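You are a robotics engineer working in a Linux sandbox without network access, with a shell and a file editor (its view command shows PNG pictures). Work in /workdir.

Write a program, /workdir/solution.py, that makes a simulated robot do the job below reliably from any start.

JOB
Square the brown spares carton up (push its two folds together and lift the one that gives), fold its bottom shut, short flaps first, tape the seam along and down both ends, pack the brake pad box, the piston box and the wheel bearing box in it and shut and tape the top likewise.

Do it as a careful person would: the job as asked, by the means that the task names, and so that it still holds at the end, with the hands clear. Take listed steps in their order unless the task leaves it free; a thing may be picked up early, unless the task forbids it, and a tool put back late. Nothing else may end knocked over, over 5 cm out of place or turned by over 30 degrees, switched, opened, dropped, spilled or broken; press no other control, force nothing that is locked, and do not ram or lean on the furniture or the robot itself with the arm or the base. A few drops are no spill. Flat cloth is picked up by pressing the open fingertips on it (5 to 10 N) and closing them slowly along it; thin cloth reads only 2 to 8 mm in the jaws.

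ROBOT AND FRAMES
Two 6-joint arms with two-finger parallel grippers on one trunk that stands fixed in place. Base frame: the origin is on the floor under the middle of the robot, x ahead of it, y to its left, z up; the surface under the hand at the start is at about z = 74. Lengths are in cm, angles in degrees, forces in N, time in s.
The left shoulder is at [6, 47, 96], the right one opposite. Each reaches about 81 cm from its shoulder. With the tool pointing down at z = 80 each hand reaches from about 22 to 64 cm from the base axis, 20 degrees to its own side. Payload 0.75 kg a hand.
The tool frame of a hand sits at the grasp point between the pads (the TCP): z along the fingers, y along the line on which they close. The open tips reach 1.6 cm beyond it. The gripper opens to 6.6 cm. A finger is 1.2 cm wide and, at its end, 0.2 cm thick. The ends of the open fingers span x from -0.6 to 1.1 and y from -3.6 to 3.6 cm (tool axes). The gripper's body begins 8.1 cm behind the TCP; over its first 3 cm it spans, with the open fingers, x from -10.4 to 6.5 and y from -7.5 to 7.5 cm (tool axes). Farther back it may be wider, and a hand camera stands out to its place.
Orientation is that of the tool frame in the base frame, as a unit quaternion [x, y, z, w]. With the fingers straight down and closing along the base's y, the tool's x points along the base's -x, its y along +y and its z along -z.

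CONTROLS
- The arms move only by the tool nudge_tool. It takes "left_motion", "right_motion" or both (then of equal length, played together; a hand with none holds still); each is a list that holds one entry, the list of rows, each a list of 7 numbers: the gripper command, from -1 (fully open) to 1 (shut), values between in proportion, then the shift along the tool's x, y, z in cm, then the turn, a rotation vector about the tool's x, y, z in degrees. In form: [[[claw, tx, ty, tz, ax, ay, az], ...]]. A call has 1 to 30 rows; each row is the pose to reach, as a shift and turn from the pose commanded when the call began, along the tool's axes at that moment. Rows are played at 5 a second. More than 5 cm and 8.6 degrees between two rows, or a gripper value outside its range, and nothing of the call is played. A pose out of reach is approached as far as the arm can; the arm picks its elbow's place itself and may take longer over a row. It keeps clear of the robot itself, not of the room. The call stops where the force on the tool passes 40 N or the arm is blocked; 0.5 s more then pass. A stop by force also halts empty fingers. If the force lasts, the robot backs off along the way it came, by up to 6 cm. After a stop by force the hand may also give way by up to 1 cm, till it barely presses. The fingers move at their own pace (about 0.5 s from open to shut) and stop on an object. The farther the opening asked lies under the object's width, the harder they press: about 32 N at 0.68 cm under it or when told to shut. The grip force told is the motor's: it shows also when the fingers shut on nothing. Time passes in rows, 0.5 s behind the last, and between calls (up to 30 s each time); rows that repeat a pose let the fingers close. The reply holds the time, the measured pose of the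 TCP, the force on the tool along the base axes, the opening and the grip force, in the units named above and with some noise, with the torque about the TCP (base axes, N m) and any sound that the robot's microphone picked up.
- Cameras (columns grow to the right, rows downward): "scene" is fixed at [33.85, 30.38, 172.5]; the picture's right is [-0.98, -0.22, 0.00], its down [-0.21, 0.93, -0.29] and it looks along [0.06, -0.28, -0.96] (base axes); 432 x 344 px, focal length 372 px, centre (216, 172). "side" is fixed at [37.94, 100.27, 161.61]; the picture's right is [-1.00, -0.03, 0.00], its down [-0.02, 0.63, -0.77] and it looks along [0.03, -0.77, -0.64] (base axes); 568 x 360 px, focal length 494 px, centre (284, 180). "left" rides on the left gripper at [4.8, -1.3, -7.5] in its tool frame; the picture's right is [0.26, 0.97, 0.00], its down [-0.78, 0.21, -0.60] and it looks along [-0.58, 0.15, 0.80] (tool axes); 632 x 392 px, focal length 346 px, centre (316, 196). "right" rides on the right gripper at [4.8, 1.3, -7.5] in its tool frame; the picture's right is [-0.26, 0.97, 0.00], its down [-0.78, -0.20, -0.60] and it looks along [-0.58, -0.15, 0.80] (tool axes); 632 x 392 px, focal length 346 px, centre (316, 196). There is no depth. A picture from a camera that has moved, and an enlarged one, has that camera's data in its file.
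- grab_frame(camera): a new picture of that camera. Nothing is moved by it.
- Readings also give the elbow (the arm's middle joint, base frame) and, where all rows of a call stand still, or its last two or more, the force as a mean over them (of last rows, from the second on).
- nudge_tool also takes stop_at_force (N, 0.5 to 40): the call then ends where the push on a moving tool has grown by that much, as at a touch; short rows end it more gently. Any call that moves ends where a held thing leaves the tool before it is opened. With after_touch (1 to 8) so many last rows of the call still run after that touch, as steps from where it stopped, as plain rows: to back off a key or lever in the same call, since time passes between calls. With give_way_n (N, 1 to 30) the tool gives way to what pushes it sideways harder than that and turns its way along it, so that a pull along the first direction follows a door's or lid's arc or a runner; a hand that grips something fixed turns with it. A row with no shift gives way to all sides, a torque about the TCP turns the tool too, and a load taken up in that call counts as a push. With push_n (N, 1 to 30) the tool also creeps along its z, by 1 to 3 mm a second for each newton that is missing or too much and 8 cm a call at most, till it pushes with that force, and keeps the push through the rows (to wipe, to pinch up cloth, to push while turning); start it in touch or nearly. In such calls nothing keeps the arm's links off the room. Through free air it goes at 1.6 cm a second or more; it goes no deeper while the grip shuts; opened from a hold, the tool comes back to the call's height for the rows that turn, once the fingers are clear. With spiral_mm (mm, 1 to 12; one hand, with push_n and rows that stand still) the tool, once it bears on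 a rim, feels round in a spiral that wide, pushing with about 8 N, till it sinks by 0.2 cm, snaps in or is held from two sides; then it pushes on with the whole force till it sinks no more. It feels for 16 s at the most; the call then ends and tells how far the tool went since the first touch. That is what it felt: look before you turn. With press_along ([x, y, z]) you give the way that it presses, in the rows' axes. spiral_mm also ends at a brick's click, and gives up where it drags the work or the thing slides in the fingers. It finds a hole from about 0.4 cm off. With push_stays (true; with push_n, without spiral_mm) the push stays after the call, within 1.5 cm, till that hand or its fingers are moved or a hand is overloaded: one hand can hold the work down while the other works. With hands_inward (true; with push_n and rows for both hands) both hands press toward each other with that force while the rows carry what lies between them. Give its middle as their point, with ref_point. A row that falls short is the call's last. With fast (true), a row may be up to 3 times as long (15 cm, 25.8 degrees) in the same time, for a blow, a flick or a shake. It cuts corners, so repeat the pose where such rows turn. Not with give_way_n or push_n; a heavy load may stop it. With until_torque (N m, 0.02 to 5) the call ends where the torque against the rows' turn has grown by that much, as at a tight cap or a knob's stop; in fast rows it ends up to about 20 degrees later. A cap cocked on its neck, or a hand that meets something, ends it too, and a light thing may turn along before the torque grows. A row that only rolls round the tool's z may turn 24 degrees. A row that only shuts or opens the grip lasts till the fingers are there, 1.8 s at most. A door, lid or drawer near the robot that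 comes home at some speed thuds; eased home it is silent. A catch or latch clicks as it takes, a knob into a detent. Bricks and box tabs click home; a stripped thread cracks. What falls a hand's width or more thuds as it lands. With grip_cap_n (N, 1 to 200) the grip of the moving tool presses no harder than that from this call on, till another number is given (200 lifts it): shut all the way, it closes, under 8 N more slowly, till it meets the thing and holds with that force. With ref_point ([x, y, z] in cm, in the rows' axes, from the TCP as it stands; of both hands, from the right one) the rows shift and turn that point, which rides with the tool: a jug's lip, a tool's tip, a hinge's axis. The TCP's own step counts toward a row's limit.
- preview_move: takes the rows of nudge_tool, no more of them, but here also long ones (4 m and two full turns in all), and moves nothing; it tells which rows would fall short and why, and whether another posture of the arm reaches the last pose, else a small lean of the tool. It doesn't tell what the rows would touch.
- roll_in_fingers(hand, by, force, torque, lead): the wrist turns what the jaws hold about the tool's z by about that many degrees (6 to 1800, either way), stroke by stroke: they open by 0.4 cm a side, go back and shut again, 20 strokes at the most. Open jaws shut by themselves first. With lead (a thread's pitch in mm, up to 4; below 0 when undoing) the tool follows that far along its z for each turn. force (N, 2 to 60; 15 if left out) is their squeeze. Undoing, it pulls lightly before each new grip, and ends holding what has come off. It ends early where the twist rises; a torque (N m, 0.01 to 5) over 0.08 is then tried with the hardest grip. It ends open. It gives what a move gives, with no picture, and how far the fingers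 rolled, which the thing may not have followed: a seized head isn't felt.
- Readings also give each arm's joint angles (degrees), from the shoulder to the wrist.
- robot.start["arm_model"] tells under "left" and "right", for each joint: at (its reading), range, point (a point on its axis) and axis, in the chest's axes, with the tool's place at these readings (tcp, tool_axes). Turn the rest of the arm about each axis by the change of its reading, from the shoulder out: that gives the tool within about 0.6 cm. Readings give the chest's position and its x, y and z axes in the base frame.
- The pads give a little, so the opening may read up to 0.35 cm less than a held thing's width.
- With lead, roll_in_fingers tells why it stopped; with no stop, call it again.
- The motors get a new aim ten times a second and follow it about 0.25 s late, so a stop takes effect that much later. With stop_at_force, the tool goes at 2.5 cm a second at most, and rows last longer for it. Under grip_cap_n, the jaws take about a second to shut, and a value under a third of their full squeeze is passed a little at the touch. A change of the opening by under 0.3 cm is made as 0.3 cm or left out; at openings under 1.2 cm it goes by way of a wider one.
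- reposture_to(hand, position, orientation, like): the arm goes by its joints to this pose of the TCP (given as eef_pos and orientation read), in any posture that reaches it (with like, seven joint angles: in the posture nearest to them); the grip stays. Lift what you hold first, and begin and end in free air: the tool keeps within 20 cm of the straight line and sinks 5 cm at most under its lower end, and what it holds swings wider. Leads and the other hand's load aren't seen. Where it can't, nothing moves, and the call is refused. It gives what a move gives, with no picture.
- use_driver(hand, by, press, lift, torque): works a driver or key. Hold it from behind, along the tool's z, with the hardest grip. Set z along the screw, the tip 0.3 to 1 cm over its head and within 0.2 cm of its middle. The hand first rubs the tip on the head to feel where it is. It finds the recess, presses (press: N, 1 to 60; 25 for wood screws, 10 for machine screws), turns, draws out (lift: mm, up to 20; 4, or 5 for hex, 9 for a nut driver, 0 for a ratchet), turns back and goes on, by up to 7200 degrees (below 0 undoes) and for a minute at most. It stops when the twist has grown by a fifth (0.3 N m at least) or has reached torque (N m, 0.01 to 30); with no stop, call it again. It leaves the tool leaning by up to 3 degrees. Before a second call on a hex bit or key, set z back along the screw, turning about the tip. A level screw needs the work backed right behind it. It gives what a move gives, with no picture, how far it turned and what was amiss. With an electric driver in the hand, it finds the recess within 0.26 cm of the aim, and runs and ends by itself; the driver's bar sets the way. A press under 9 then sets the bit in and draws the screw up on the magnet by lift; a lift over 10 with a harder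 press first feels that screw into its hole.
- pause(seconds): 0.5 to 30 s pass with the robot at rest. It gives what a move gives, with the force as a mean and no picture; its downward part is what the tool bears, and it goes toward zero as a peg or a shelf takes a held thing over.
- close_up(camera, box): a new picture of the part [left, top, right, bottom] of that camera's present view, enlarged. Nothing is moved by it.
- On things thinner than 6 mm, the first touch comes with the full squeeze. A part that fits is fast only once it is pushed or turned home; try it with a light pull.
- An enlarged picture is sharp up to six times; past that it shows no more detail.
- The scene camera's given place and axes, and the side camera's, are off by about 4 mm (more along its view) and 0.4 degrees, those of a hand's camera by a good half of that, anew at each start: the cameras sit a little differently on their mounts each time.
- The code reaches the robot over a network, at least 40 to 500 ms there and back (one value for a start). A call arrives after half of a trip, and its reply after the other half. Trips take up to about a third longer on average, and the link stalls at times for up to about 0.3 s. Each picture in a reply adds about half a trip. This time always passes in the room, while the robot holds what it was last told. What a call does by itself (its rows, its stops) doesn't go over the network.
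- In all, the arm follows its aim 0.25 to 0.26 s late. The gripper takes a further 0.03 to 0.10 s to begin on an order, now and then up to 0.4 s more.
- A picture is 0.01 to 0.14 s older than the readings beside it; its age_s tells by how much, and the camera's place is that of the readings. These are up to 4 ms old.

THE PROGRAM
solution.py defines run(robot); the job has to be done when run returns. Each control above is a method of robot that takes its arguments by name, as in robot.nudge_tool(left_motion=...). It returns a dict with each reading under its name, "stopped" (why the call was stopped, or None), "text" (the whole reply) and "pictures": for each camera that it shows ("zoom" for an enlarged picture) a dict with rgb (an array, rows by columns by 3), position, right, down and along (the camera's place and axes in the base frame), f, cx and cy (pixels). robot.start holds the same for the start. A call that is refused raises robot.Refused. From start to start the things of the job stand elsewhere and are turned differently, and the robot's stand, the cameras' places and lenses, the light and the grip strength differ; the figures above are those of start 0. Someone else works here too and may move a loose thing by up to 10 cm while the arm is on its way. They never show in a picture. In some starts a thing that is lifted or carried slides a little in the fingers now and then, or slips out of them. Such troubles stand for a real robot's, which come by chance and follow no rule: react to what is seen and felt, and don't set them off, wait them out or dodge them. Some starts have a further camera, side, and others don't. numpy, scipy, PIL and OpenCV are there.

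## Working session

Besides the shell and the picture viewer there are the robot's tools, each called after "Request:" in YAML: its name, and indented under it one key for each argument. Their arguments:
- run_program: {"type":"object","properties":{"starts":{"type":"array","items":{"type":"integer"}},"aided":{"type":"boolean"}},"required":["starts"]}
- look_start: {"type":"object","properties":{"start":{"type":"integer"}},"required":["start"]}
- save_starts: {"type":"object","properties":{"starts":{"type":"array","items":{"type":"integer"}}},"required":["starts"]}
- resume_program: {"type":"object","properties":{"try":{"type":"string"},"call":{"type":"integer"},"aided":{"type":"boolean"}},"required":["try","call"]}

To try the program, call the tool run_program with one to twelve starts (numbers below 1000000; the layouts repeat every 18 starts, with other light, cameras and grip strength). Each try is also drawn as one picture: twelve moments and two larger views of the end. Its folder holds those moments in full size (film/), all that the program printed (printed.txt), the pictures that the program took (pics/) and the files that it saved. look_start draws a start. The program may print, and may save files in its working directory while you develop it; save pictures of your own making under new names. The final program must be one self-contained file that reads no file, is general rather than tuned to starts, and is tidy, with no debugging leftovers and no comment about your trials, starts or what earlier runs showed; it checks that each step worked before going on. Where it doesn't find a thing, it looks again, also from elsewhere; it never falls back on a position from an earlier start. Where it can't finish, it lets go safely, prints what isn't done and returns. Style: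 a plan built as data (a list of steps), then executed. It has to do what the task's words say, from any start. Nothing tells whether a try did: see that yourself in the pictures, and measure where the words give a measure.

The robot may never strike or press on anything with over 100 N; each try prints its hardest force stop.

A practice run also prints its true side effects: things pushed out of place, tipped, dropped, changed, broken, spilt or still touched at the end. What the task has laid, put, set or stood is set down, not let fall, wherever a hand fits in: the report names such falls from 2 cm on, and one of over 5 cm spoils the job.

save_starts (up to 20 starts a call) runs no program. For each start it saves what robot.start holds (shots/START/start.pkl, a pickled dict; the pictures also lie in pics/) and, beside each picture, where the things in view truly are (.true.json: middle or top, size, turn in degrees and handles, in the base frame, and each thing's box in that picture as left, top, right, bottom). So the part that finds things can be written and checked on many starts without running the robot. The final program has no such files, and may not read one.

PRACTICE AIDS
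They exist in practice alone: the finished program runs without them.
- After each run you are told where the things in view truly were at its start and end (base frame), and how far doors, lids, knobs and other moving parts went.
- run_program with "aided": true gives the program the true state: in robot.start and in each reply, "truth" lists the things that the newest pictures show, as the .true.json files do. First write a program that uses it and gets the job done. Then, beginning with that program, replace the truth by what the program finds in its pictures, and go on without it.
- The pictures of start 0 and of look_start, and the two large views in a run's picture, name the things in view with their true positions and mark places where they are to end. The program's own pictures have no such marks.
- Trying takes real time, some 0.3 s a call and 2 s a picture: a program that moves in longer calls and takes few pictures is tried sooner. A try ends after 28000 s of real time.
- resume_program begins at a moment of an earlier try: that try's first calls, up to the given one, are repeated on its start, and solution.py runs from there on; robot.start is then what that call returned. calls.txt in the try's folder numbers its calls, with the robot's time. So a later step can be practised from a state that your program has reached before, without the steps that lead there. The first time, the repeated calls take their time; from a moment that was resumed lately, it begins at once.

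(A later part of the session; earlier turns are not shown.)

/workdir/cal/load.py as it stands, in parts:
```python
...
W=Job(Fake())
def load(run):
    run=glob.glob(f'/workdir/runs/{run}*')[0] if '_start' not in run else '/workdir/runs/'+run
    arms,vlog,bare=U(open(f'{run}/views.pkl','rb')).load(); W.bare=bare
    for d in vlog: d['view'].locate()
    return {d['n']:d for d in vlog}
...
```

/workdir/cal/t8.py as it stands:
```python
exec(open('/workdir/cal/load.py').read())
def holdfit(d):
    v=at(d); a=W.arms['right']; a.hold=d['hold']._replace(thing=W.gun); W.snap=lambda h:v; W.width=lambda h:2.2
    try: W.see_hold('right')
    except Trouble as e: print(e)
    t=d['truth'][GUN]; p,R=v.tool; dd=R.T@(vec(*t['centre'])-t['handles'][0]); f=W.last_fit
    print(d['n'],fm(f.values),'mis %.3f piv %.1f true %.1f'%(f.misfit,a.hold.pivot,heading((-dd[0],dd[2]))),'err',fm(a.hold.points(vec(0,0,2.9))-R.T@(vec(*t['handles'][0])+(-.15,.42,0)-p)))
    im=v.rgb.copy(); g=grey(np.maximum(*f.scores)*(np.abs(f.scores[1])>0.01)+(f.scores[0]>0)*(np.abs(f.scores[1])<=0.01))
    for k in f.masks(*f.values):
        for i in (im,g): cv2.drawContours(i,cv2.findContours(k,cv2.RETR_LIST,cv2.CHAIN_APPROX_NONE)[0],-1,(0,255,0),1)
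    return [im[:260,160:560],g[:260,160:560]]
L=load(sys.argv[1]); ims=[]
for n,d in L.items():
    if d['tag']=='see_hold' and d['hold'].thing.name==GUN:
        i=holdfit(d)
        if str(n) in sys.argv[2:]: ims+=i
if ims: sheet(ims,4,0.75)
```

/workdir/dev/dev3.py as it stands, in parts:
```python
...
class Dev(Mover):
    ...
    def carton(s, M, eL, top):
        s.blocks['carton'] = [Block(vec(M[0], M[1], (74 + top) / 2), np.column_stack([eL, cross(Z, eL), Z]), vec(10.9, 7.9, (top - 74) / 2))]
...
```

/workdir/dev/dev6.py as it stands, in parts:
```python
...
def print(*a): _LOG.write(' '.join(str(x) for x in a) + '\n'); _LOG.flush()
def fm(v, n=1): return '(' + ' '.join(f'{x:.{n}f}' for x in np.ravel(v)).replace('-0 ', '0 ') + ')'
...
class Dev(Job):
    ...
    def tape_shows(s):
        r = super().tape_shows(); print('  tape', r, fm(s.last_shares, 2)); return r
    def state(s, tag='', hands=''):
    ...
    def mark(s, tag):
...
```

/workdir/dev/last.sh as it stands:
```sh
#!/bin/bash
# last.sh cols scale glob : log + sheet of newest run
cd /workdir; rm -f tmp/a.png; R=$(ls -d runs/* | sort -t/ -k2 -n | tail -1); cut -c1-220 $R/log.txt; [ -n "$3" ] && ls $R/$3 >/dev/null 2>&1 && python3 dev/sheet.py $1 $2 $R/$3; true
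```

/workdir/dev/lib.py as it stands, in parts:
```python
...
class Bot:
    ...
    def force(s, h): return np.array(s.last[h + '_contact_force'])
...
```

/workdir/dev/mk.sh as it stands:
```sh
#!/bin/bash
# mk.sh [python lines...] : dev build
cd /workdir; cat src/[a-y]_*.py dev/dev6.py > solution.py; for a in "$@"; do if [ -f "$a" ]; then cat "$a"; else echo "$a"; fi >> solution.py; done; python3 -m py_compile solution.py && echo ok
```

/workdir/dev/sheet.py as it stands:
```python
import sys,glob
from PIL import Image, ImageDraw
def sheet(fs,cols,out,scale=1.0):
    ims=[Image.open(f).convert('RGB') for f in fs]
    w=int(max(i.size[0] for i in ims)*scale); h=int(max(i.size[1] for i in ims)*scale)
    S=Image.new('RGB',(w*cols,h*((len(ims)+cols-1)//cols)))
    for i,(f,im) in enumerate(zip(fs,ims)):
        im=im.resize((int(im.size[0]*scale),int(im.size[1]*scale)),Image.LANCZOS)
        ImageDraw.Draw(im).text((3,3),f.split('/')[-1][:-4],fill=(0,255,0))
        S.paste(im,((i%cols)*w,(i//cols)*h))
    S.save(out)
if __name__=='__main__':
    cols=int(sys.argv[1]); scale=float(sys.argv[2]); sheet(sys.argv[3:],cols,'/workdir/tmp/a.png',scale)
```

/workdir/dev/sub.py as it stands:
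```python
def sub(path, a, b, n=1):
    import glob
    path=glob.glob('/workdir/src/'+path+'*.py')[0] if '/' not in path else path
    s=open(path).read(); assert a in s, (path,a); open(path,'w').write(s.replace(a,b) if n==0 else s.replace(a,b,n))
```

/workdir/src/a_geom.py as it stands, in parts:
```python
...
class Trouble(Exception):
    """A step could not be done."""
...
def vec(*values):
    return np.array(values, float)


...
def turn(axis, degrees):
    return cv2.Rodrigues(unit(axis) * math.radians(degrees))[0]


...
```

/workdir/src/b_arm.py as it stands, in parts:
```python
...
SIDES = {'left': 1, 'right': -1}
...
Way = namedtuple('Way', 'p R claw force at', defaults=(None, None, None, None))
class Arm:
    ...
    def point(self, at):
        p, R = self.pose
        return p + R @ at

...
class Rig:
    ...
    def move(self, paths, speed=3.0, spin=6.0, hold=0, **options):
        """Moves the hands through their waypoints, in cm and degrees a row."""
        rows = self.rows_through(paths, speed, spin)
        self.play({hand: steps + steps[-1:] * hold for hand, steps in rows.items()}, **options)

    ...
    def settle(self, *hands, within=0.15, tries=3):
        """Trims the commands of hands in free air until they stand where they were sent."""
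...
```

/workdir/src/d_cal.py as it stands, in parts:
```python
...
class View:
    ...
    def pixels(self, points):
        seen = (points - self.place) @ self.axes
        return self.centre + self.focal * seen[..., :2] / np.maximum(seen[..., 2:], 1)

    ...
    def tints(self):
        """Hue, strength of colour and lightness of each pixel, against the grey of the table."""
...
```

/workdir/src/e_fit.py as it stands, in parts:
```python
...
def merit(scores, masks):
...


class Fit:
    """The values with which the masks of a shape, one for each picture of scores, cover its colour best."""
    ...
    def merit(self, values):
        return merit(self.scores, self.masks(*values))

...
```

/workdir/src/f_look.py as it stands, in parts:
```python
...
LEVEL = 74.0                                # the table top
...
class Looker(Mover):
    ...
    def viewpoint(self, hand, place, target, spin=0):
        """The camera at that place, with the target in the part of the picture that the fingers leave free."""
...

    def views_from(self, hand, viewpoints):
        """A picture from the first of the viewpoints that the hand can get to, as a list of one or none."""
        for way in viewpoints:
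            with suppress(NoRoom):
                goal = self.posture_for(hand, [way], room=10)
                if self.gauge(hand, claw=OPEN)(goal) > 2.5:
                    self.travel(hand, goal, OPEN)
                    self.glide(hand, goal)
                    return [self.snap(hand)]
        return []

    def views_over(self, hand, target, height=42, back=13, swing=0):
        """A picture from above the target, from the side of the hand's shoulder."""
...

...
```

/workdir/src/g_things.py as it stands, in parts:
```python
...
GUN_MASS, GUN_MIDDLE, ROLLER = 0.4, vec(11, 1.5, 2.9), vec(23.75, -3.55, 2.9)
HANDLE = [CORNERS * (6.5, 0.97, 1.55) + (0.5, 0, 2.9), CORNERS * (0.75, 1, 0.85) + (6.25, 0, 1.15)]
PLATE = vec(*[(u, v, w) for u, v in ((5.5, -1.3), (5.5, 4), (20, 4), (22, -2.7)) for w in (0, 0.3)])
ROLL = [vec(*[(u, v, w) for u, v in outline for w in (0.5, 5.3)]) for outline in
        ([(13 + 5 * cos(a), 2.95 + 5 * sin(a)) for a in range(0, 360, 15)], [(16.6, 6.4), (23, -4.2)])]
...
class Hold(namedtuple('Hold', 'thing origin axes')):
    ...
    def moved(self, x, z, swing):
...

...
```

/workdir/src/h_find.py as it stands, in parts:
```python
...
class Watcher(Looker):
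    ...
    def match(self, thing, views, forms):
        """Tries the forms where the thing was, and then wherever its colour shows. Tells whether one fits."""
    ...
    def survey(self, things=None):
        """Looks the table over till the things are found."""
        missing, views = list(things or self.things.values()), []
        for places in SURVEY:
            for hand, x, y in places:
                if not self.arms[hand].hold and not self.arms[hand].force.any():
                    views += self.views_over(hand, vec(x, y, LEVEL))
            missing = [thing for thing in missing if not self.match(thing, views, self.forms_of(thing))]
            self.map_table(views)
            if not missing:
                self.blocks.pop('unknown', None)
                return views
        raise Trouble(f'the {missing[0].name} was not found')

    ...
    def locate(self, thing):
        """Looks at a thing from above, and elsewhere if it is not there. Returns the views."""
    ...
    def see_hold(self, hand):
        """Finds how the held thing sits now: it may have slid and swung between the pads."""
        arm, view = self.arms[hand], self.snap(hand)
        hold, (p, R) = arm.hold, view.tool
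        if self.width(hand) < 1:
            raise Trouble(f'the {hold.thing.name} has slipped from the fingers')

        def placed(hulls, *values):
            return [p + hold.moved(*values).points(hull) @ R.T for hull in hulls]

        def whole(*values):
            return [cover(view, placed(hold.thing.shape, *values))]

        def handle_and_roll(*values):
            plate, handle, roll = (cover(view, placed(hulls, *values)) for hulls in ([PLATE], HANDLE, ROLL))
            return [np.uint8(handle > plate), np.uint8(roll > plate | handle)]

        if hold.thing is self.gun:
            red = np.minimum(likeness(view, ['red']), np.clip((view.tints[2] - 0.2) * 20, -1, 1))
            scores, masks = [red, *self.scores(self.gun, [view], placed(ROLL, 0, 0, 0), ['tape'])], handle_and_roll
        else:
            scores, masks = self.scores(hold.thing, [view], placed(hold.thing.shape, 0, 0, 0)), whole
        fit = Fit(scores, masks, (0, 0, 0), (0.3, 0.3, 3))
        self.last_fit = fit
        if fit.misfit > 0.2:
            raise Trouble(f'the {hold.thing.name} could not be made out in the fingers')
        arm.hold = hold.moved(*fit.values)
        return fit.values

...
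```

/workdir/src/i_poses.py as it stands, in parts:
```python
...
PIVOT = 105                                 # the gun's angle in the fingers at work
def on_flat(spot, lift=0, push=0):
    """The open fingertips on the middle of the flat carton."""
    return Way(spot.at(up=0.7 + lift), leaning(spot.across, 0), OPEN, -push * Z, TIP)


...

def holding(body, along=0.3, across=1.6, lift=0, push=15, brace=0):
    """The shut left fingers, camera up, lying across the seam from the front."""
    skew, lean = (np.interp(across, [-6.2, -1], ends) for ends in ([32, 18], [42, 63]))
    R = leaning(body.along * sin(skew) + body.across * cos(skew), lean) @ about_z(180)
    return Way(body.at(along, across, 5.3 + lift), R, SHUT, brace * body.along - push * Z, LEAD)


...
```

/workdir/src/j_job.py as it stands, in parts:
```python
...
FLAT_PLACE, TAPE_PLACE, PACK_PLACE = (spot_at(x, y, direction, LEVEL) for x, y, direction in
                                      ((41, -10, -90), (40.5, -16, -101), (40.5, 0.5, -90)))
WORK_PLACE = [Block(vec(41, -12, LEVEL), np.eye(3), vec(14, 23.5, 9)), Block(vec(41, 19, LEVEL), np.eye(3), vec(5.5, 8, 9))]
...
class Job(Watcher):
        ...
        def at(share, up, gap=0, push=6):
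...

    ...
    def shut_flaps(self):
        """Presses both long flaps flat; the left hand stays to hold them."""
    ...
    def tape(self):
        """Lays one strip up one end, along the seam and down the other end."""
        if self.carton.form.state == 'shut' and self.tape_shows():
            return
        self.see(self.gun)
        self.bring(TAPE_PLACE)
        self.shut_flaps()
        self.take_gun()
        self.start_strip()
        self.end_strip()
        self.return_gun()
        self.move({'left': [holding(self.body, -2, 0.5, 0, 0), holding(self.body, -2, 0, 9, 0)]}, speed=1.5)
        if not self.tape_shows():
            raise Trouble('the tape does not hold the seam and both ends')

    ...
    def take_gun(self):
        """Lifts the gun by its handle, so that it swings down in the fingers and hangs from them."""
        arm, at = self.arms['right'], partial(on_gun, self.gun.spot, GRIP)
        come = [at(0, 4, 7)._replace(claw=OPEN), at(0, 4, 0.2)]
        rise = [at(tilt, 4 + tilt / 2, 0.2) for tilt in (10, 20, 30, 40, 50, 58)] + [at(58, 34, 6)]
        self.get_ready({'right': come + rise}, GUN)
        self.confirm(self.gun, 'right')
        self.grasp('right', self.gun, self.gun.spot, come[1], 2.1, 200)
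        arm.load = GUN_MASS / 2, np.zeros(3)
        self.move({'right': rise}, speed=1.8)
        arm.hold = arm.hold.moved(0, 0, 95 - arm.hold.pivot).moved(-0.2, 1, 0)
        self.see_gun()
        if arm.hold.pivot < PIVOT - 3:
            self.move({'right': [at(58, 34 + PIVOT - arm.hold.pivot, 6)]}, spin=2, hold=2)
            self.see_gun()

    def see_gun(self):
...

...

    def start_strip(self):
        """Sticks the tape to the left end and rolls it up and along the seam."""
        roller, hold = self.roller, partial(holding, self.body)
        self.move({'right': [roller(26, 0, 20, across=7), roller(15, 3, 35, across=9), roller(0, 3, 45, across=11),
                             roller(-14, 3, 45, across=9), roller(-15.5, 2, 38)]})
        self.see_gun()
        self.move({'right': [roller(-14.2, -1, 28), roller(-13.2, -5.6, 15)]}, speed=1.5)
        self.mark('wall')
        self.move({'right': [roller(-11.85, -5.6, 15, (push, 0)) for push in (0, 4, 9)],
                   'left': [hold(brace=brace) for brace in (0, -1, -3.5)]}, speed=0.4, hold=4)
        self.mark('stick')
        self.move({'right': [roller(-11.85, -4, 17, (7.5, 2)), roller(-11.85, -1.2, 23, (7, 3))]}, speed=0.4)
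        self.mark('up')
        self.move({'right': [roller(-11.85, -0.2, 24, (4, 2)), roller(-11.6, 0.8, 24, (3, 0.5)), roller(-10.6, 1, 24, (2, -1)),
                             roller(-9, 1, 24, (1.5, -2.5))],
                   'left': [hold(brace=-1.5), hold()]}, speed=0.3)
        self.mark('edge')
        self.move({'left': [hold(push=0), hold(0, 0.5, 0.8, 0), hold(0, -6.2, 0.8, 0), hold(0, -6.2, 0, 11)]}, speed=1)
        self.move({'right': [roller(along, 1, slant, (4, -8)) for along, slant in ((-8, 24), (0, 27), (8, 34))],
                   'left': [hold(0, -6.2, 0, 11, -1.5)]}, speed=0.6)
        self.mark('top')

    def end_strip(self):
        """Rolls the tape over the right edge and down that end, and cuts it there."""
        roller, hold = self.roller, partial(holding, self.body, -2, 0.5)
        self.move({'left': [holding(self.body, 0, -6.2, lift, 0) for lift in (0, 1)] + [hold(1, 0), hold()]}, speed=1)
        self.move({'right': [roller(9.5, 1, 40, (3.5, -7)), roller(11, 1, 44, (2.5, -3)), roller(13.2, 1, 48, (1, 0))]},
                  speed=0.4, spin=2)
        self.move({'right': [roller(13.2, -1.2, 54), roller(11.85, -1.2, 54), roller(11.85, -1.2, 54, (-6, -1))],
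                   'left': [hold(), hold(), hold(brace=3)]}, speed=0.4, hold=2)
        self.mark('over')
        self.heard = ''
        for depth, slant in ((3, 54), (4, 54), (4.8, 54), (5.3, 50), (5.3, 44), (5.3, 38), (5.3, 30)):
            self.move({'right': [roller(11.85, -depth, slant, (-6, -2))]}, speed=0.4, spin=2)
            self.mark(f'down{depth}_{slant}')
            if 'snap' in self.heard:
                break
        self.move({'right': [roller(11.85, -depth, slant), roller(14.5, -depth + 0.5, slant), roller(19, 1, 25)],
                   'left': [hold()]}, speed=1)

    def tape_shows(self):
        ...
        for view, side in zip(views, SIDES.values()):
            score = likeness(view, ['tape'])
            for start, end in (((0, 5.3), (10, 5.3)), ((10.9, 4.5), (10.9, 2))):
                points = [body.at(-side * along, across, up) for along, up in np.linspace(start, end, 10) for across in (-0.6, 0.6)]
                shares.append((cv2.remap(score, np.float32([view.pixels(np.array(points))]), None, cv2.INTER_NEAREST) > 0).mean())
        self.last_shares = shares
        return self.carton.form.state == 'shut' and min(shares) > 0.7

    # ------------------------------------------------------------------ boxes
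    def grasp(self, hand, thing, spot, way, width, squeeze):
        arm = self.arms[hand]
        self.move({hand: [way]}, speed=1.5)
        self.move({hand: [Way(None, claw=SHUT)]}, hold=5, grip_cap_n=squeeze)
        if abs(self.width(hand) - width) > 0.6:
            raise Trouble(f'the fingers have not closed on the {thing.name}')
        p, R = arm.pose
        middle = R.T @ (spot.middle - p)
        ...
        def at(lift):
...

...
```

View /workdir/tmp/a.png

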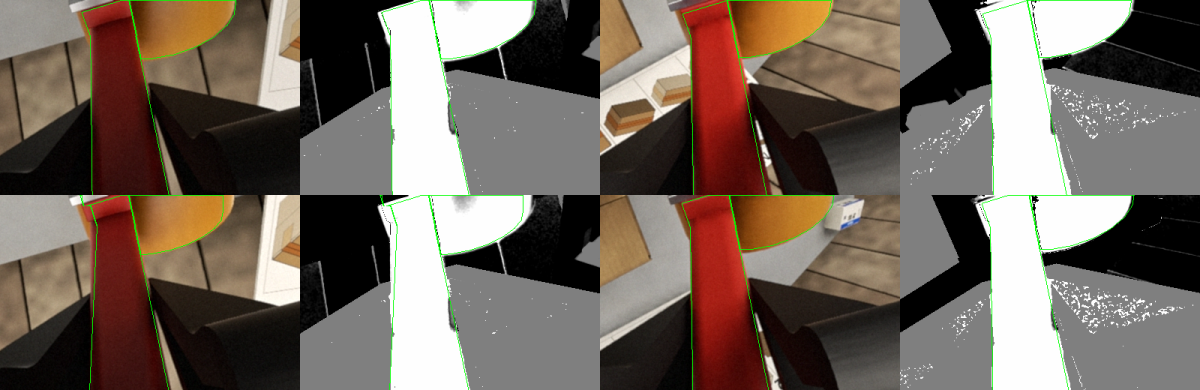

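```bash
cd /workdir && python3 - <<'E'
exec(open('dev/sub.py').read())
sub('h_',"        fit = Fit(scores, masks, (0, 0, 0), (0.3, 0.3, 3))\n",
"        fit = max((Fit(scores, masks, (0, 0, swing), (0.3, 0.3, 3)) for swing in (0, -9, 9)), key=lambda fit: fit.best)\n")
s=open('src/j_job.py').read(); a=s.index("    def start_strip"); b=s.index("    # ------------------------------------------------------------------ boxes")
s=s[:a]+'''    def start_strip(self):
        """Sticks the tape to the left end and rolls it up and along the seam."""
        roller, hold = self.roller, partial(holding, self.body)
        self.move({'right': [roller(26, 0, 20, across=7), roller(15, 3, 35, across=9), roller(0, 3, 45, across=11),
                             roller(-14, 3, 45, across=9), roller(-15.5, 2, 38)]})
        self.see_gun()
        self.move({'right': [roller(-14.2, -1, 28), roller(-13.2, -5.2, 15)]}, speed=1.5)
        self.settle('right')
        self.mark('wall')
        self.move({'right': [roller(-11.85, -5.2, 15, (push, 0)) for push in (0, 4, 7.5)]}, speed=0.4, hold=4)
        self.mark('stick')
        self.move({'right': [roller(-11.85, -4, 17, (6.5, 1.5)), roller(-11.85, -1.6, 22, (5.5, 1.5))]}, speed=0.4)
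        self.mark('up')
        self.move({'right': [roller(-11.85, -0.3, 24, (3.5, 1.5)), roller(-11.6, 0.8, 24, (2.5, 0.5)), roller(-10.6, 1, 24, (2, -1)),
                             roller(-9, 1, 24, (1.5, -2.5))]}, speed=0.3)
        self.mark('edge')
        self.move({'left': [Way(None), hold(0, 0.5, 0.8, 0), hold(0, -6.2, 0.8, 0), hold(0, -6.2, 0, 11)]}, speed=1)
        for stretch in (((-8, 24), (0, 27)), ((8, 34),)):
            self.see_gun()
            self.move({'right': [roller(along, 1, slant, (3.5, -7)) for along, slant in stretch]}, speed=0.6)
            self.mark('top')

    def end_strip(self):
        """Rolls the tape over the right edge and down that end, and cuts it there."""
        roller, hold = self.roller, partial(holding, self.body)
        self.move({'left': [hold(0, -6.2, 0, 0), hold(0, -6.2, 1, 0), hold(-2, 0.5, 1, 0), hold(-2, 0.5)]}, speed=1)
        self.see_gun()
        self.move({'right': [roller(9.5, 1, 40, (3.5, -7)), roller(11, 1, 44, (2.5, -3)), roller(13.2, 1, 48, (1, 0)),
                             roller(13.2, -0.8, 54)]}, speed=0.4, spin=2)
        self.mark('off')
        self.settle('right')
        self.move({'right': [roller(11.85, -1.3, 54), roller(11.85, -1.3, 54, (-5, -1))]}, speed=0.4, hold=2)
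        self.mark('over')
        self.heard, depth, arm = '', 4, self.arms['right']
        for slant in (54, 50, 44, 38, 30):
            self.move({'right': [roller(11.85, -depth, slant, (-5, -1.5))]}, speed=0.4, spin=2)
            self.mark(f'down{slant}')
            if 'snap' in self.heard:
                break
            depth += np.clip(arm.point(arm.at)[2] - self.body.at(up=5.25 - 5.5)[2], 0, 1.5)
        self.move({'right': [roller(11.85, -depth, slant), roller(14.5, -depth + 0.5, slant), roller(19, 1, 25)]}, speed=1)

    def tape_shows(self):
        """Looks at both ends of the carton. Tells whether its flaps are shut under a strip that runs down each end."""
        body, views = self.body, []
        for hand, side in SIDES.items():
            views += self.views_from(hand, (self.viewpoint(hand, body.at(-side * far, -aside, up), body.at(-side * 7, 0, 4), spin)
                                            for far, aside, up in ((32, 6, 22), (28, 8, 26), (24, 8, 28)) for spin in (0, 40, -40)))
        forms = [self.carton.form._replace(state=state) for state in ('shut', 'pressed', 'folded')]
        if len(views) < 2 or not self.match(self.carton, views, forms):
            raise Trouble('the carton could not be made out from its ends')
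        body, contrasts = self.body, []
        for view, side in zip(views, SIDES.values()):
            points = vec(*[[body.at(-side * along, across, up) for across in (-1.7, -0.9, 0.9, 1.7, -3.4, 3.4)]
                           for along, up in [*np.linspace((0, 5.3), (10, 5.3), 11), *np.linspace((10.9, 4.3), (10.9, 0.6), 5)]])
            strength = cv2.remap(cv2.blur(view.tints[1], (3, 3)), np.float32(view.pixels(points)), None, cv2.INTER_LINEAR)
            contrasts += list(strength[:, :4].max(1) / (strength[:, 4:].mean(1) + 0.01))
        self.last_shares = contrasts
        return self.carton.form.state == 'shut' and min(contrasts) > 1.25

'''+s[b:]
open('src/j_job.py','w').write(s)
sub('i_',"def holding(body, along=0.3, across=1.6, lift=0, push=15, brace=0):","def holding(body, along=0.3, across=1.3, lift=0, push=15):")
sub('i_',"brace * body.along - push * Z","-push * Z")
sub('j_',"(40.5, -16, -101)","(41, -16, -99)")
sub('j_',"        self.shut_flaps()\n","        self.shut_flaps()\n        self.locate(self.carton)\n")
sub('j_',"""            self.move({'right': [at(58, 34 + PIVOT - arm.hold.pivot, 6)]}, spin=2, hold=2)
""","""            self.move({'right': [at(58, 34 + PIVOT - arm.hold.pivot, 6)]}, spin=2, hold=2)
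            arm.hold = arm.hold.moved(0, 0, PIVOT - arm.hold.pivot)
""")
sub('h_',"""                if not self.arms[hand].hold and not self.arms[hand].force.any():
                    views += self.views_over(hand, vec(x, y, LEVEL))""","""                views += self.views_over(hand, vec(x, y, LEVEL))""")
sub('f_','''        """A picture from the first of the viewpoints that the hand can get to, as a list of one or none."""
        for way in viewpoints:''','''        """A picture from the first of the viewpoints that the hand, if idle, can get to, as a list of one or none."""
        for way in [] if self.arms[hand].hold or self.arms[hand].force.any() else viewpoints:''')
sub('dev/dev6.py',"print('  tape', r, fm(s.last_shares, 2))","print('  tape', r, fm([min(s.last_shares[a:b]) for a, b in ((0, 11), (11, 16), (16, 27), (27, 32))], 2))")
E
cat > cal/t9.py <<'E'
exec(open('/workdir/cal/load.py').read())
L=load(sys.argv[1]); ns=[n for n in L if L[n]['tag']=='tape_shows']
for a,b in zip(ns[::2],ns[1::2]):
    at(L[b]); W.views_from=lambda h,_:[L[a if h=='left' else b]['view']]
    r=W.tape_shows(); print(a,r,fm(W.last_shares[:16]),fm(W.last_shares[16:]))
E
python3 cal/t9.py 089;  python3 cal/t9.py 088; python3 cal/t8.py 089 | tail -6
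```

```text
52 False (1.0 1.0 1.0 1.0 1.0 1.0 1.0 1.0 1.0 1.1 2.3 1.9 1.9 1.9 1.9 1.9) (1.0 1.0 1.0 1.0 1.0 1.0 1.0 1.0 1.0 1.0 1.0 1.0 1.0 1.0 1.0 1.0)
54 False (1.0 1.0 1.0 1.0 1.0 1.0 1.0 1.0 1.0 1.1 2.3 2.0 1.8 1.9 1.8 1.9) (1.0 1.0 1.0 1.0 1.0 1.0 1.0 1.0 1.0 1.0 1.0 1.0 1.0 1.0 1.0 1.0)
63 True (1.6 1.7 1.7 1.7 1.8 1.9 1.9 2.0 2.1 2.1 2.2 1.9 1.9 1.8 1.8 1.8) (2.3 2.4 2.4 2.4 2.4 2.4 2.4 2.4 2.4 2.4 2.5 2.2 2.1 2.1 2.0 2.0)
109 False (1.7 1.7 1.7 1.7 1.7 1.8 1.8 1.9 1.9 2.0 2.1 2.2 2.1 2.1 2.1 2.1) (2.3 2.4 2.4 2.4 2.5 2.5 1.4 1.0 1.0 1.0 1.0 1.9 1.9 1.9 1.9 1.9)
111 False (1.9 1.8 1.8 1.8 1.9 1.8 1.8 1.8 1.8 1.9 2.0 2.3 2.1 2.0 2.0 2.1) (2.5 2.4 2.5 2.5 2.5 2.4 1.3 1.0 1.0 0.9 1.0 1.9 1.9 1.9 1.8 1.9)
120 True (1.7 1.7 1.7 1.7 1.7 1.8 1.8 1.9 1.9 2.0 2.0 2.2 2.1 2.0 2.1 2.1) (2.4 2.4 2.4 2.4 2.4 2.4 2.4 2.4 2.4 2.4 2.5 1.9 1.9 1.8 1.8 1.8)
50 False (0.9 1.4 1.2 0.8 0.9 0.9 0.8 0.9 1.0 0.9 0.9 1.0 1.0 0.9 1.0 1.0) (1.2 1.1 1.2 0.9 0.9 0.9 0.9 0.9 0.9 1.0 0.9 1.0 1.0 1.0 1.0 1.0)
59 False (0.6 1.2 1.1 1.1 1.4 2.1 1.9 1.0 0.9 0.8 0.9 1.0 1.0 1.0 1.0 1.0) (1.0 2.0 2.2 1.4 1.3 1.8 1.5 0.8 0.8 0.9 1.0 1.0 1.0 1.0 1.0 1.0)
70 False (1.0 1.7 1.1 1.6 1.4 2.3 2.1 0.9 0.9 0.8 0.9 1.0 1.0 1.0 1.0 1.0) (1.5 2.1 0.6 1.1 1.2 1.9 1.3 0.8 0.8 0.9 1.0 1.0 1.0 1.0 1.0 1.0)
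106 (-0.4 1.1 -3.3) mis 0.073 piv 91.7 true 93.2 err (-0.2 0.1 0.7)
107 (-0.1 1.6 7.3) mis 0.109 piv 99.0 true 105.4 err (-0.0 0.1 2.2)
108 (-0.5 -2.1 7.3) mis 0.044 piv 106.3 true 106.4 err (-0.0 -0.1 0.1)
117 (-0.2 0.4 -1.0) mis 0.057 piv 94.0 true 95.2 err (-0.0 0.1 0.0)
118 (-0.2 -0.0 10.8) mis 0.057 piv 104.8 true 104.9 err (-0.1 0.1 -0.1)
119 (-0.3 0.2 1.6) mis 0.080 piv 106.4 true 105.1 err (-0.2 -0.1 0.2)
```

```bash
cd /workdir && cat > cal/t6.py <<'E'
exec(open('/workdir/cal/load.py').read())
L=load('089'); d=L[107]; v=at(d); a=W.arms['right']; W.snap=lambda h:v; W.width=lambda h:2.2
for g in ((0,0,0),(0,0,13),(0,-0.7,13)):
    a.hold=d['hold']._replace(thing=W.gun).moved(*g); W.see_hold('right'); f=W.last_fit
    print(g,f.values,f.best,a.hold.pivot,a.hold.points(vec(0,0,2.9)),f.misfit)
print(np.array([[max(f.merit((x,z,s)) for x in np.arange(-.5,.2,.1)) for s in range(-8,5,2)] for z in np.arange(-1,3,.5)]).astype(int))
E
python3 cal/t6.py
```

```text
(0, 0, 0) [-0.07  1.65  7.26] 30819.305104851723 98.97222634473734 [-0.33  0.    2.31] 0.10938642113022692
(0, 0, 13) [-0.09  1.66 -5.65] 30806.82619470358 99.06669715351894 [-0.35  0.    2.32] 0.11083280831966132
(0, -0.7, 13) [-0.14  2.33 -5.76] 30815.431881725788 98.95623323085645 [-0.32  0.    2.3 ] 0.10830149993009795
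[[19442 21110 22682 24245 25744 27142 27853]
 [20635 22340 24074 25755 27334 28361 27827]
 [21672 23507 25359 27078 28579 28050 27471]
 [22620 24585 26404 28010 28195 27283 26845]
 [24159 25895 27422 28087 27085 26605 25956]
 [27165 28597 28963 28638 28146 27173 26364]
 [29705 30481 30472 29690 28823 27903 27132]
 [30358 30648 30139 29266 28345 27529 26685]]
```

```bash
cd /workdir && python3 - <<'E'
exec(open('dev/sub.py').read())
sub('h_',"            scores, masks = [red,","            red[len(red) * 2 // 3:] = 0     # the butt of the handle lies in the hand's shadow\n            scores, masks = [red,")
E
python3 cal/t8.py 089; dev/mk.sh "FROM='088_start0'" "UNTIL=6"
```

```text
49 (-0.3 0.3 -3.9) mis 0.040 piv 91.1 true 90.9 err (-0.2 0.1 0.1)
50 (-0.2 -0.1 14.4) mis 0.016 piv 105.6 true 106.1 err (-0.1 0.1 -0.1)
51 (-0.2 0.7 -0.3) mis 0.078 piv 106.1 true 106.7 err (-0.1 -0.1 0.5)
60 (-0.3 0.6 -1.4) mis 0.029 piv 93.6 true 94.4 err (-0.1 0.0 0.1)
61 (-0.2 -0.0 10.4) mis 0.025 piv 103.9 true 104.4 err (-0.1 0.1 0.1)
62 (-0.0 -0.0 0.5) mis 0.060 piv 104.4 true 105.1 err (-0.1 -0.1 0.1)
106 (-0.3 0.5 -2.4) mis 0.035 piv 92.6 true 93.2 err (-0.1 0.1 0.2)
107 (-0.3 -0.8 13.6) mis 0.016 piv 105.3 true 105.4 err (-0.1 0.1 -0.1)
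108 (-0.5 -2.0 7.2) mis 0.027 piv 106.1 true 106.4 err (-0.0 -0.1 0.2)
117 (-0.3 0.6 -1.2) mis 0.025 piv 93.8 true 95.2 err (-0.0 0.1 0.2)
118 (-0.1 0.1 9.7) mis 0.016 piv 103.7 true 104.9 err (-0.0 0.1 0.1)
119 (-0.1 0.5 -0.2) mis 0.064 piv 104.6 true 105.1 err (-0.0 -0.1 0.4)
ok
```

Request:
resume_program:
  try: "088_start0"
  call: 163
  aided: true

```text
start 0: the program ran to its end; ended at 1007 s after 250 calls; force stops 0; side effects: none; picture: runs/090_start0/film.png
truly, at the start (base frame, cm): brown spares carton middle [44.7, -6.8, 74.2], turned -95.0 degrees; brake pad box middle [35.7, 30.8, 75.5], turned -66.0 degrees; brown spares carton inside top [40.2, -6.5, 81.8], turned -95.0 degrees; piston box middle [56.8, 17.9, 76.6], turned -100.0 degrees; wheel bearing box middle [49.8, 30.1, 75.4], turned -20.0 degrees; brown spares carton left bottom flap middle [36.5, -3.1, 74.8], turned to 0.0 degrees (shut 90.0, open 0.0); brown spares carton front bottom flap middle [35.8, -6.1, 74.2], turned to 0.0 degrees (shut 90.0, open 0.0); brown spares carton left wall middle [44.9, -3.8, 74.8], turned to 2.0 degrees (shut 90.0, open 0.0); brown spares carton back bottom flap middle [34.5, -21.0, 75.1], turned to 0.0 degrees (shut 90.0, open 0.0); brown spares carton back wall middle [43.3, -21.8, 75.1], turned to 178.0 degrees (shut 90.0, open 0.0); brown spares carton left top flap middle [53.4, -4.6, 74.8], turned to 0.0 degrees (shut 90.0, open 0.0); brown spares carton front top flap middle [53.5, -7.6, 74.2], turned to 0.0 degrees (shut 90.0, open 0.0); brown spares carton back top flap middle [52.2, -22.6, 75.1], turned to 0.0 degrees (shut 90.0, open 0.0); leaflet middle [71.5, -12.5, 87.3], turned -109.0 degrees
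truly, at the end (base frame, cm): brown spares carton middle [33.8, -15.3, 86.6], turned -101.0 degrees; brake pad box middle [34.5, 31.7, 75.5], turned -120.0 degrees; brown spares carton inside top [41.3, -16.7, 91.1], turned -101.0 degrees; piston box middle [56.8, 17.9, 76.6], turned -100.0 degrees; wheel bearing box middle [49.8, 30.1, 75.4], turned -20.0 degrees; brown spares carton front bottom flap middle [37.5, -16.0, 91.8], turned to 89.4 degrees (shut 90.0, open 0.0); brown spares carton left bottom flap middle [42.6, -9.9, 91.3], turned to 90.0 degrees (shut 90.0, open 0.0); red tape gun middle [36.4, -43.3, 76.9], turned -2.0 degrees; brown spares carton right bottom flap middle [40.1, -23.4, 91.3], turned to 90.0 degrees (shut 90.0, open 0.0); brown spares carton back bottom flap middle [45.1, -17.4, 91.7], turned to 90.3 degrees (shut 90.0, open 0.0); brown spares carton left wall middle [43.3, -6.2, 86.6], turned to 90.0 degrees (shut 90.0, open 0.0); brown spares carton right wall middle [39.4, -27.2, 86.6], turned to 90.0 degrees (shut 90.0, open 0.0); brown spares carton front top flap middle [33.7, -15.3, 77.8], turned to -1.3 degrees (shut 90.0, open 0.0); brown spares carton back wall middle [48.9, -18.1, 86.6], turned to 90.0 degrees (shut 90.0, open 0.0); brown spares carton right top flap middle [39.4, -27.2, 78.2], turned to -0.0 degrees (shut 90.0, open 0.0); brown spares carton left top flap middle [43.3, -6.2, 78.2], turned to 0.0 degrees (shut 90.0, open 0.0)
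truly, parts that move: brown spares carton left bottom flap turns from 90 (shut) to 0 (open) degrees: 0 at the start, 0 to 90 on the way, 90 at the end; brown spares carton front bottom flap turns from 90 (shut) to 0 (open) degrees: 0 at the start, 0 to 89.4 on the way, 89.4 at the end; brown spares carton left wall turns from 90 (shut) to 0 (open) degrees: 2 at the start, 2 to 90 on the way, 90 at the end; brown spares carton back bottom flap turns from 90 (shut) to 0 (open) degrees: 0 at the start, 0 to 90.3 on the way, 90.3 at the end; brown spares carton back wall turns from 90 (shut) to 0 (open) degrees: 178 at the start, 90 to 178 on the way, 90 at the end; brown spares carton left top flap turns from 90 (shut) to 0 (open) degrees: 0 at the start, 0 to 0 on the way, 0 at the end; brown spares carton front top flap turns from 90 (shut) to 0 (open) degrees: 0 at the start, -4.5 to 3.7 on the way, -1.3 at the end; brown spares carton back top flap turns from 90 (shut) to 0 (open) degrees: 0 at the start, -2.3 to 6.7 on the way, 1.1 at the end
reached step 5 of 13
```

```bash
cd /workdir && dev/last.sh 4 0.6 'm*.png' | sed -E 's/ W\(90\) b\(90 90 [0-9]+ 90\) t\([-0-9 ]+\)//'
```

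```text
resumed 406.1 406.1
== 5 [406.1] tape its bottom
  [422] v43 confirm carton 0/140275 err(-0.33 0.34 0.08)
  [452] v45 ok carton folded (41.1 -16.0 -98.8) err(-0.13 0.37 0.19) mis 0.008 firm 1596 next pressed -883 W(90) b(84 84 27 27) t(0 0 1 -0)
  [466] v47 confirm carton 1207/109012 err(-0.13 0.37 0.19)
  [479.2] shut C(40.5 -16.3 86.6) y-101 |l e(0.3 0.1 -0.1) F(0 -2 25)
  [486] v48 ok carton shut (40.1 -15.9 -100.4) err(-0.34 0.39 0.59) mis 0.001 firm 648
  [492] v49 confirm tape g 557/35776 err(-0.02 0.31 -0.26)
  [503] v50 hold tape g (-0.3 0.2 -3.3) mis 0.050 w 2.18 err(0.0 0.5 -0.1) piv 91.7 true 92.5
  [506] v51 hold tape g (-0.1 0.3 0.3) mis 0.015 w 2.18 err(0.1 0.5 -0.0) piv 105.3 true 106.8
  [516] v52 hold tape g (-0.2 0.4 0.5) mis 0.089 w 2.18 err(0.2 0.2 0.5) piv 105.8 true 107.1
  [524.1] wall roller(-13.3 -0.9 -4.7) slant 15 C(40.5 -16.4 86.6) y-101 |l e(0.4 0.1 -0.1) F(0 0 25) |r e(0.0 0.0 0.0) F(6 7 0)
   >> 531.2 ['heard=rip']
  [531.2] stick roller(-11.9 -1.3 -4.9) slant 15 C(40.5 -16.4 86.6) y-101 |l e(0.3 0.0 -0.1) F(0 0 25) |r e(0.0 0.5 0.1) F(-2 4 -6)
   >> 536.5 ['heard=rip, rip']
  [536.5] up roller(-12.0 -0.7 -0.9) slant 23 C(40.5 -16.4 86.6) y-101 |l e(0.3 0.0 -0.1) F(0 0 25) |r e(0.4 -0.0 0.5) F(7 12 2)
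  [545.6] edge roller(-10.5 -0.8 1.2) slant 27 C(40.5 -16.4 86.6) y-101 |l e(-0.7 -0.6 -0.1) F(-1 -2 24) |r e(-0.0 0.9 -0.1) F(4 7 -2)
   >> 550.2 ['heard=rip']
  [550] v53 hold tape g (0.6 0.7 -5.3) mis 0.146 w 2.18 err(0.6 0.4 0.9) piv 100.5 true 105.6
   >> 557.5 ['heard=rip, rip, rip, rip']
  [557.5] top roller(1.8 -1.1 1.3) slant 25 C(40.8 -16.4 86.6) y-101 W(90) b(90 90 88 88) t(0 0 -1 3) |l e(0.4 0.1 -0.1) F(0 2 19) |r e(0.6 -0.6 -0.3) F(3 3 7)
  [558] v54 hold tape g (0.2 -0.4 -2.6) mis 0.262 w 2.22 err(0.5 0.5 0.9) piv 100.5 true 103.6
Trouble at "tape its bottom": the tape gun could not be made out in the fingers
   >> 565.5 ['heard=snap']
  [594] v56 ok carton shut (40.5 -16.1 -100.2) err(-0.11 0.30 0.79) mis 0.011 firm 565 next pressed -1907 W(90) b(90 90 88 88) t(0 0 0 1)
  tape False (2.14 1.95 0.98 0.96)
  [599] v57 ok tape g  (32.7 -44.8 -0.4) err(-0.16 0.43 -0.42) mis 0.026 firm 562
  [612] v59 confirm carton 877/88291 err(-0.11 0.30 0.79)
  [625.6] shut C(41.0 -16.4 86.6) y-101 W(90) b(90 90 88 89) t(0 0 -1 3) |l e(0.2 0.1 0.0) F(2 -4 26)
  [633] v60 ok carton shut (40.6 -15.9 -100.5) err(-0.38 0.50 0.48) mis 0.000 firm 625
  [641] v61 confirm tape g 242/35324 err(-0.16 0.43 -0.42)
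  [651] v62 hold tape g (-0.3 0.6 -2.5) mis 0.032 w 2.18 err(0.0 0.5 0.1) piv 92.5 true 93.1
  [654] v63 hold tape g (-0.2 -0.1 -0.4) mis 0.016 w 2.18 err(0.1 0.5 -0.2) piv 104.6 true 105.9
  [664] v64 hold tape g (-0.1 0.2 1.2) mis 0.052 w 2.18 err(0.2 0.2 0.4) piv 105.8 true 106.0
  [672.0] wall roller(-13.1 -0.9 -5.4) slant 15 C(40.8 -16.4 86.6) y-101 W(90) b(90 90 88 89) t(0 0 -1 3) |l e(0.2 0.1 0.0) F(0 0 25) |r e(-0.2 -0.3 -0.4) F(3 4 -5)
   >> 678.6 ['heard=rip']
  [678.6] stick roller(-11.8 -0.8 -5.2) slant 15 C(40.8 -16.4 86.6) y-101 W(90) b(90 90 88 89) t(0 0 -1 2) |l e(0.2 0.1 -0.0) F(0 1 25) |r e(-0.1 0.4 0.0) F(-4 1 -8)
   >> 684.0 ['heard=rip, rip']
  [684.0] up roller(-11.9 -0.2 -1.3) slant 23 C(40.8 -16.4 86.6) y-101 W(90) b(90 90 88 89) t(0 0 0 2) |l e(0.1 0.1 -0.0) F(0 1 25) |r e(0.2 -0.2 0.2) F(8 11 1)
   >> 691.5 ['heard=rip']
  [692.8] edge roller(-9.1 -0.4 1.1) slant 24 C(40.8 -16.4 86.6) y-101 W(90) b(90 90 88 89) t(0 0 0 2) |l e(0.1 0.1 -0.0) F(0 0 24) |r e(0.2 -0.0 0.3) F(4 6 5)
  [697] v65 hold tape g (0.2 0.4 -1.4) mis 0.070 w 2.18 err(0.4 0.4 0.4) piv 104.4 true 106.9
   >> 704.0 ['heard=rip, rip, rip, rip']
  [704.0] top roller(0.3 -1.1 1.2) slant 28 C(41.0 -16.5 86.6) y-101 W(90) b(90 90 88 89) t(0 0 -2 4) |l e(0.1 0.1 -0.1) F(-2 2 20) |r e(0.2 -0.4 -0.1) F(3 3 10)
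  [704] v66 hold tape g (0.4 0.9 -7.3) mis 0.265 w 2.26 err(0.3 0.5 0.4) piv 104.4 true 107.1
Trouble at "tape its bottom": the tape gun could not be made out in the fingers
   >> 707.2 ['heard=rip']
   >> 711.7 ['heard=snap']
  [739] v68 ok carton shut (40.7 -16.0 -100.5) err(-0.10 0.47 0.54) mis 0.013 firm 812 next pressed -2117 W(90) b(90 90 88 89) t(0 0 -1 2)
  tape False (1.98 1.92 0.98 0.98)
  [745] v69 ok tape g  (30.9 -44.6 -1.2) err(-0.13 0.37 -0.19) mis 0.022 firm 589
  [757] v71 confirm carton 693/89632 err(-0.10 0.47 0.54)
  [770.1] shut C(41.2 -16.5 86.6) y-101 W(90) b(90 90 88 89) t(0 0 -2 4) |l e(-0.2 -0.1 0.0) F(-4 9 25)
  [777] v72 ok carton shut (40.9 -16.0 -101.3) err(-0.44 0.54 -0.30) mis 0.000 firm 563
  [783] v73 confirm tape g 201/35729 err(-0.13 0.37 -0.19)
  [793] v74 hold tape g (-0.3 0.6 -2.7) mis 0.034 w 2.18 err(0.0 0.5 0.1) piv 92.3 true 93.1
  [797] v75 hold tape g (-0.1 0.1 -1.0) mis 0.018 w 2.18 err(0.1 0.5 0.0) piv 104.0 true 105.8
  [807] v76 hold tape g (-0.1 0.0 1.7) mis 0.043 w 2.18 err(0.4 0.2 0.3) piv 105.7 true 107.0
  [813.1] wall roller(-13.6 -0.7 -5.0) slant 16 C(41.3 -16.5 86.6) y-101 |l e(-0.1 -0.1 -0.0) F(-1 2 25) |r e(0.0 0.1 0.1) F(-1 -1 -3)
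   >> 819.6 ['heard=rip']
  [819.6] stick roller(-12.1 -1.0 -5.3) slant 15 C(41.3 -16.6 86.6) y-101 |l e(-0.1 -0.1 -0.0) F(-1 1 25) |r e(-0.1 0.3 -0.1) F(-3 1 -10)
   >> 825.0 ['heard=rip, rip']
  [825.0] up roller(-12.0 -0.4 -1.4) slant 23 C(41.3 -16.6 86.6) y-101 |l e(-0.1 -0.1 -0.1) F(-1 1 26) |r e(0.3 -0.3 0.2) F(8 12 1)
   >> 832.5 ['heard=rip']
  [833.8] edge roller(-9.1 -0.6 1.0) slant 24 C(41.3 -16.6 86.6) y-101 |l e(-0.1 -0.1 -0.1) F(-1 1 25) |r e(0.3 0.0 0.2) F(6 6 5)
  [838] v77 hold tape g (0.2 0.5 -0.8) mis 0.069 w 2.18 err(0.4 0.3 0.4) piv 104.9 true 107.2
   >> 845.0 ['heard=rip, rip, rip, rip']
  [845.0] top roller(0.6 -1.4 1.1) slant 27 C(41.5 -16.6 86.6) y-101 |l e(0.2 0.1 -0.2) F(-2 5 20) |r e(0.4 -0.4 -0.3) F(4 3 9)
  [845] v78 hold tape g (0.5 1.0 -7.5) mis 0.242 w 2.26 err(0.4 0.5 0.5) piv 104.9 true 108.1
Trouble at "tape its bottom": the tape gun could not be made out in the fingers
   >> 848.2 ['heard=rip']
   >> 852.7 ['heard=snap']
  [878] v80 ok carton shut (40.9 -16.1 -100.2) err(-0.22 0.47 0.81) mis 0.002 firm 449 next pressed -2351
  tape False (1.82 1.89 0.96 1.00)
  [884] v81 ok tape g  (29.0 -44.5 -1.8) err(-0.21 0.43 -0.82) mis 0.024 firm 520
  [897] v83 confirm carton 960/87077 err(-0.22 0.47 0.81)
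  [910.6] shut C(41.2 -16.6 86.6) y-101 |l e(0.0 0.1 -0.1) F(-3 6 25)
  [918] v84 ok carton shut (40.9 -16.1 -100.5) err(-0.30 0.50 0.49) mis 0.000 firm 463
  [924] v85 confirm tape g 161/35638 err(-0.21 0.43 -0.82)
  [934] v86 hold tape g (-0.3 0.6 -0.8) mis 0.033 w 2.18 err(-0.0 0.5 0.1) piv 94.2 true 94.6
  [937] v87 hold tape g (-0.0 -0.0 -2.0) mis 0.019 w 2.18 err(0.1 0.5 -0.0) piv 103.0 true 104.2
  [947] v88 hold tape g (-0.1 0.2 1.2) mis 0.052 w 2.18 err(0.3 0.3 0.5) piv 104.2 true 105.3
  [954.4] wall roller(-13.5 -1.0 -5.3) slant 16 C(41.2 -16.6 86.6) y-101 |l e(0.1 0.0 -0.1) F(-1 2 25) |r e(-0.2 0.0 -0.3) F(1 3 -1)
   >> 961.0 ['heard=rip']
  [961.0] stick roller(-12.0 -1.3 -5.3) slant 15 C(41.2 -16.6 86.6) y-101 |l e(0.0 0.0 -0.1) F(0 1 24) |r e(-0.3 0.4 -0.1) F(-4 1 -8)
   >> 966.3 ['heard=rip, rip']
  [966.3] up roller(-11.8 -0.7 -1.4) slant 23 C(41.2 -16.6 86.6) y-101 |l e(0.0 -0.0 -0.1) F(0 2 24) |r e(0.2 -0.2 0.1) F(8 12 2)
   >> 975.1 ['heard=rip']
  [975.1] edge roller(-8.9 -0.6 1.0) slant 24 C(41.2 -16.6 86.6) y-101 |l e(0.0 -0.0 -0.1) F(-1 2 24) |r e(0.2 0.1 0.2) F(5 5 4)
  [980] v89 hold tape g (0.1 0.5 -0.7) mis 0.071 w 2.18 err(0.3 0.4 0.5) piv 103.5 true 105.8
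   >> 986.4 ['heard=rip, rip, rip, rip']
  [986.4] top roller(0.8 -1.0 0.9) slant 26 C(41.7 -16.7 86.6) y-101 |l e(0.2 0.0 -0.2) F(-2 6 18) |r e(0.2 -0.6 -0.4) F(4 4 8)
  [986] v90 hold tape g (0.4 0.7 -7.4) mis 0.290 w 2.26 err(0.2 0.4 0.6) piv 103.5 true 104.8
Trouble at "tape its bottom": the tape gun could not be made out in the fingers
   >> 989.8 ['heard=rip']
   >> 994.1 ['heard=snap']
GAVE UP
real 1010 clock 1006.5
```

```bash
cd /workdir && python3 - <<'E'
exec(open('dev/sub.py').read())
sub('g_',"CORNERS * (6.5, 0.97, 1.55)","CORNERS * (6.5, 1, 1.6)")
sub('h_',"""        def placed(hulls, *values):
            return [p + hold.moved(*values).points(hull) @ R.T for hull in hulls]""","""        def placed(hulls, x=0, z=0, swing=0, give=0):
            return [p + hold.moved(x, z, swing).points(hull) @ (R @ turn(X, give)).T for hull in hulls]""")
sub('h_',"placed(ROLL, 0, 0, 0)","placed(ROLL)"); sub('h_',"placed(hold.thing.shape, 0, 0, 0)","placed(hold.thing.shape)")
sub('h_',"(0, 0, swing), (0.3, 0.3, 3))","(0, 0, swing, 0), (0.3, 0.3, 3, 1))")
sub('h_',"        arm.hold = hold.moved(*fit.values)\n        return fit.values","        arm.hold = hold.moved(*fit.values[:3])\n        return fit.values[:3]")
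E
python3 cal/t8.py 089; python3 cal/t8.py 090 52 53 54 66
```

```text
49 (-0.4 0.3 -3.3 0.0) mis 0.045 piv 91.7 true 90.9 err (-0.2 0.1 0.1)
50 (-0.3 0.1 14.7 -0.2) mis 0.024 piv 105.9 true 106.1 err (-0.2 0.1 0.1)
51 (-0.3 0.7 1.2 -1.0) mis 0.052 piv 107.7 true 106.7 err (-0.3 -0.1 0.5)
60 (-0.4 0.7 -0.9 -0.1) mis 0.031 piv 94.1 true 94.4 err (-0.2 0.0 0.2)
61 (-0.3 0.2 10.7 -0.5) mis 0.029 piv 104.3 true 104.4 err (-0.2 0.1 0.3)
62 (-0.2 0.2 1.4 -0.7) mis 0.055 piv 105.3 true 105.1 err (-0.2 -0.1 0.3)
106 (-0.4 0.5 -1.6 -0.2) mis 0.038 piv 93.4 true 93.2 err (-0.2 0.1 0.2)
107 (-0.4 -0.6 14.3 -0.3) mis 0.020 piv 106.0 true 105.4 err (-0.3 0.1 -0.0)
108 (-0.5 -1.9 7.4 -0.3) mis 0.032 piv 106.4 true 106.4 err (-0.1 -0.1 0.3)
117 (-0.3 0.6 -0.7 -0.1) mis 0.029 piv 94.3 true 95.2 err (-0.1 0.1 0.2)
118 (-0.2 0.2 10.2 -0.1) mis 0.022 piv 104.2 true 104.9 err (-0.1 0.1 0.2)
119 (-0.2 0.7 0.3 -0.6) mis 0.061 piv 105.2 true 105.1 err (-0.1 -0.1 0.6)
50 (-0.4 0.3 -3.0 0.4) mis 0.050 piv 92.0 true 92.5 err (-0.2 0.1 0.2)
51 (-0.1 0.4 0.7 -0.5) mis 0.017 piv 105.7 true 106.8 err (-0.1 0.1 0.2)
52 (-0.3 0.5 1.4 -0.9) mis 0.065 piv 106.7 true 107.1 err (-0.2 -0.1 0.5)
53 (0.3 0.2 -1.5 -2.2) mis 0.061 piv 104.3 true 105.6 err (0.1 0.1 0.4)
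54 (-0.1 -0.7 0.6 -3.7) mis 0.101 piv 101.2 true 103.6 err (0.1 0.1 0.2)
62 (-0.4 0.6 -1.9 -0.2) mis 0.034 piv 93.1 true 93.1 err (-0.2 0.1 0.3)
63 (-0.3 0.1 -0.1 -0.2) mis 0.022 piv 104.9 true 105.9 err (-0.1 0.1 0.1)
64 (-0.2 0.4 1.7 -0.6) mis 0.053 piv 106.3 true 106.0 err (-0.2 -0.1 0.4)
65 (0.1 0.5 -0.2 -1.1) mis 0.036 piv 105.6 true 106.9 err (0.0 0.0 0.4)
66 (0.1 -0.1 -0.9 -5.3) mis 0.094 piv 103.5 true 107.1 err (0.2 0.2 0.2)
74 (-0.3 0.6 -2.0 0.0) mis 0.038 piv 93.0 true 93.1 err (-0.2 0.1 0.2)
75 (-0.3 0.2 -0.4 -0.3) mis 0.025 piv 104.6 true 105.8 err (-0.1 0.1 0.3)
76 (-0.2 0.1 2.4 -0.2) mis 0.049 piv 106.4 true 107.0 err (-0.0 -0.1 0.2)
77 (-0.0 0.5 0.9 -1.1) mis 0.040 piv 106.7 true 107.2 err (-0.0 -0.0 0.3)
78 (0.1 -0.2 -1.2 -5.0) mis 0.084 piv 103.7 true 108.1 err (0.2 0.2 0.3)
86 (-0.4 0.7 -0.2 -0.3) mis 0.033 piv 94.8 true 94.6 err (-0.3 0.1 0.3)
87 (-0.1 0.1 -1.7 -0.1) mis 0.023 piv 103.3 true 104.2 err (-0.1 0.1 0.2)
88 (-0.3 0.2 2.1 -0.5) mis 0.050 piv 105.1 true 105.3 err (-0.2 -0.0 0.4)
89 (-0.1 0.6 0.7 -0.9) mis 0.047 piv 104.9 true 105.8 err (-0.1 0.0 0.6)
90 (0.1 -0.2 -1.2 -5.7) mis 0.088 piv 102.3 true 104.8 err (0.0 0.0 0.3)
```

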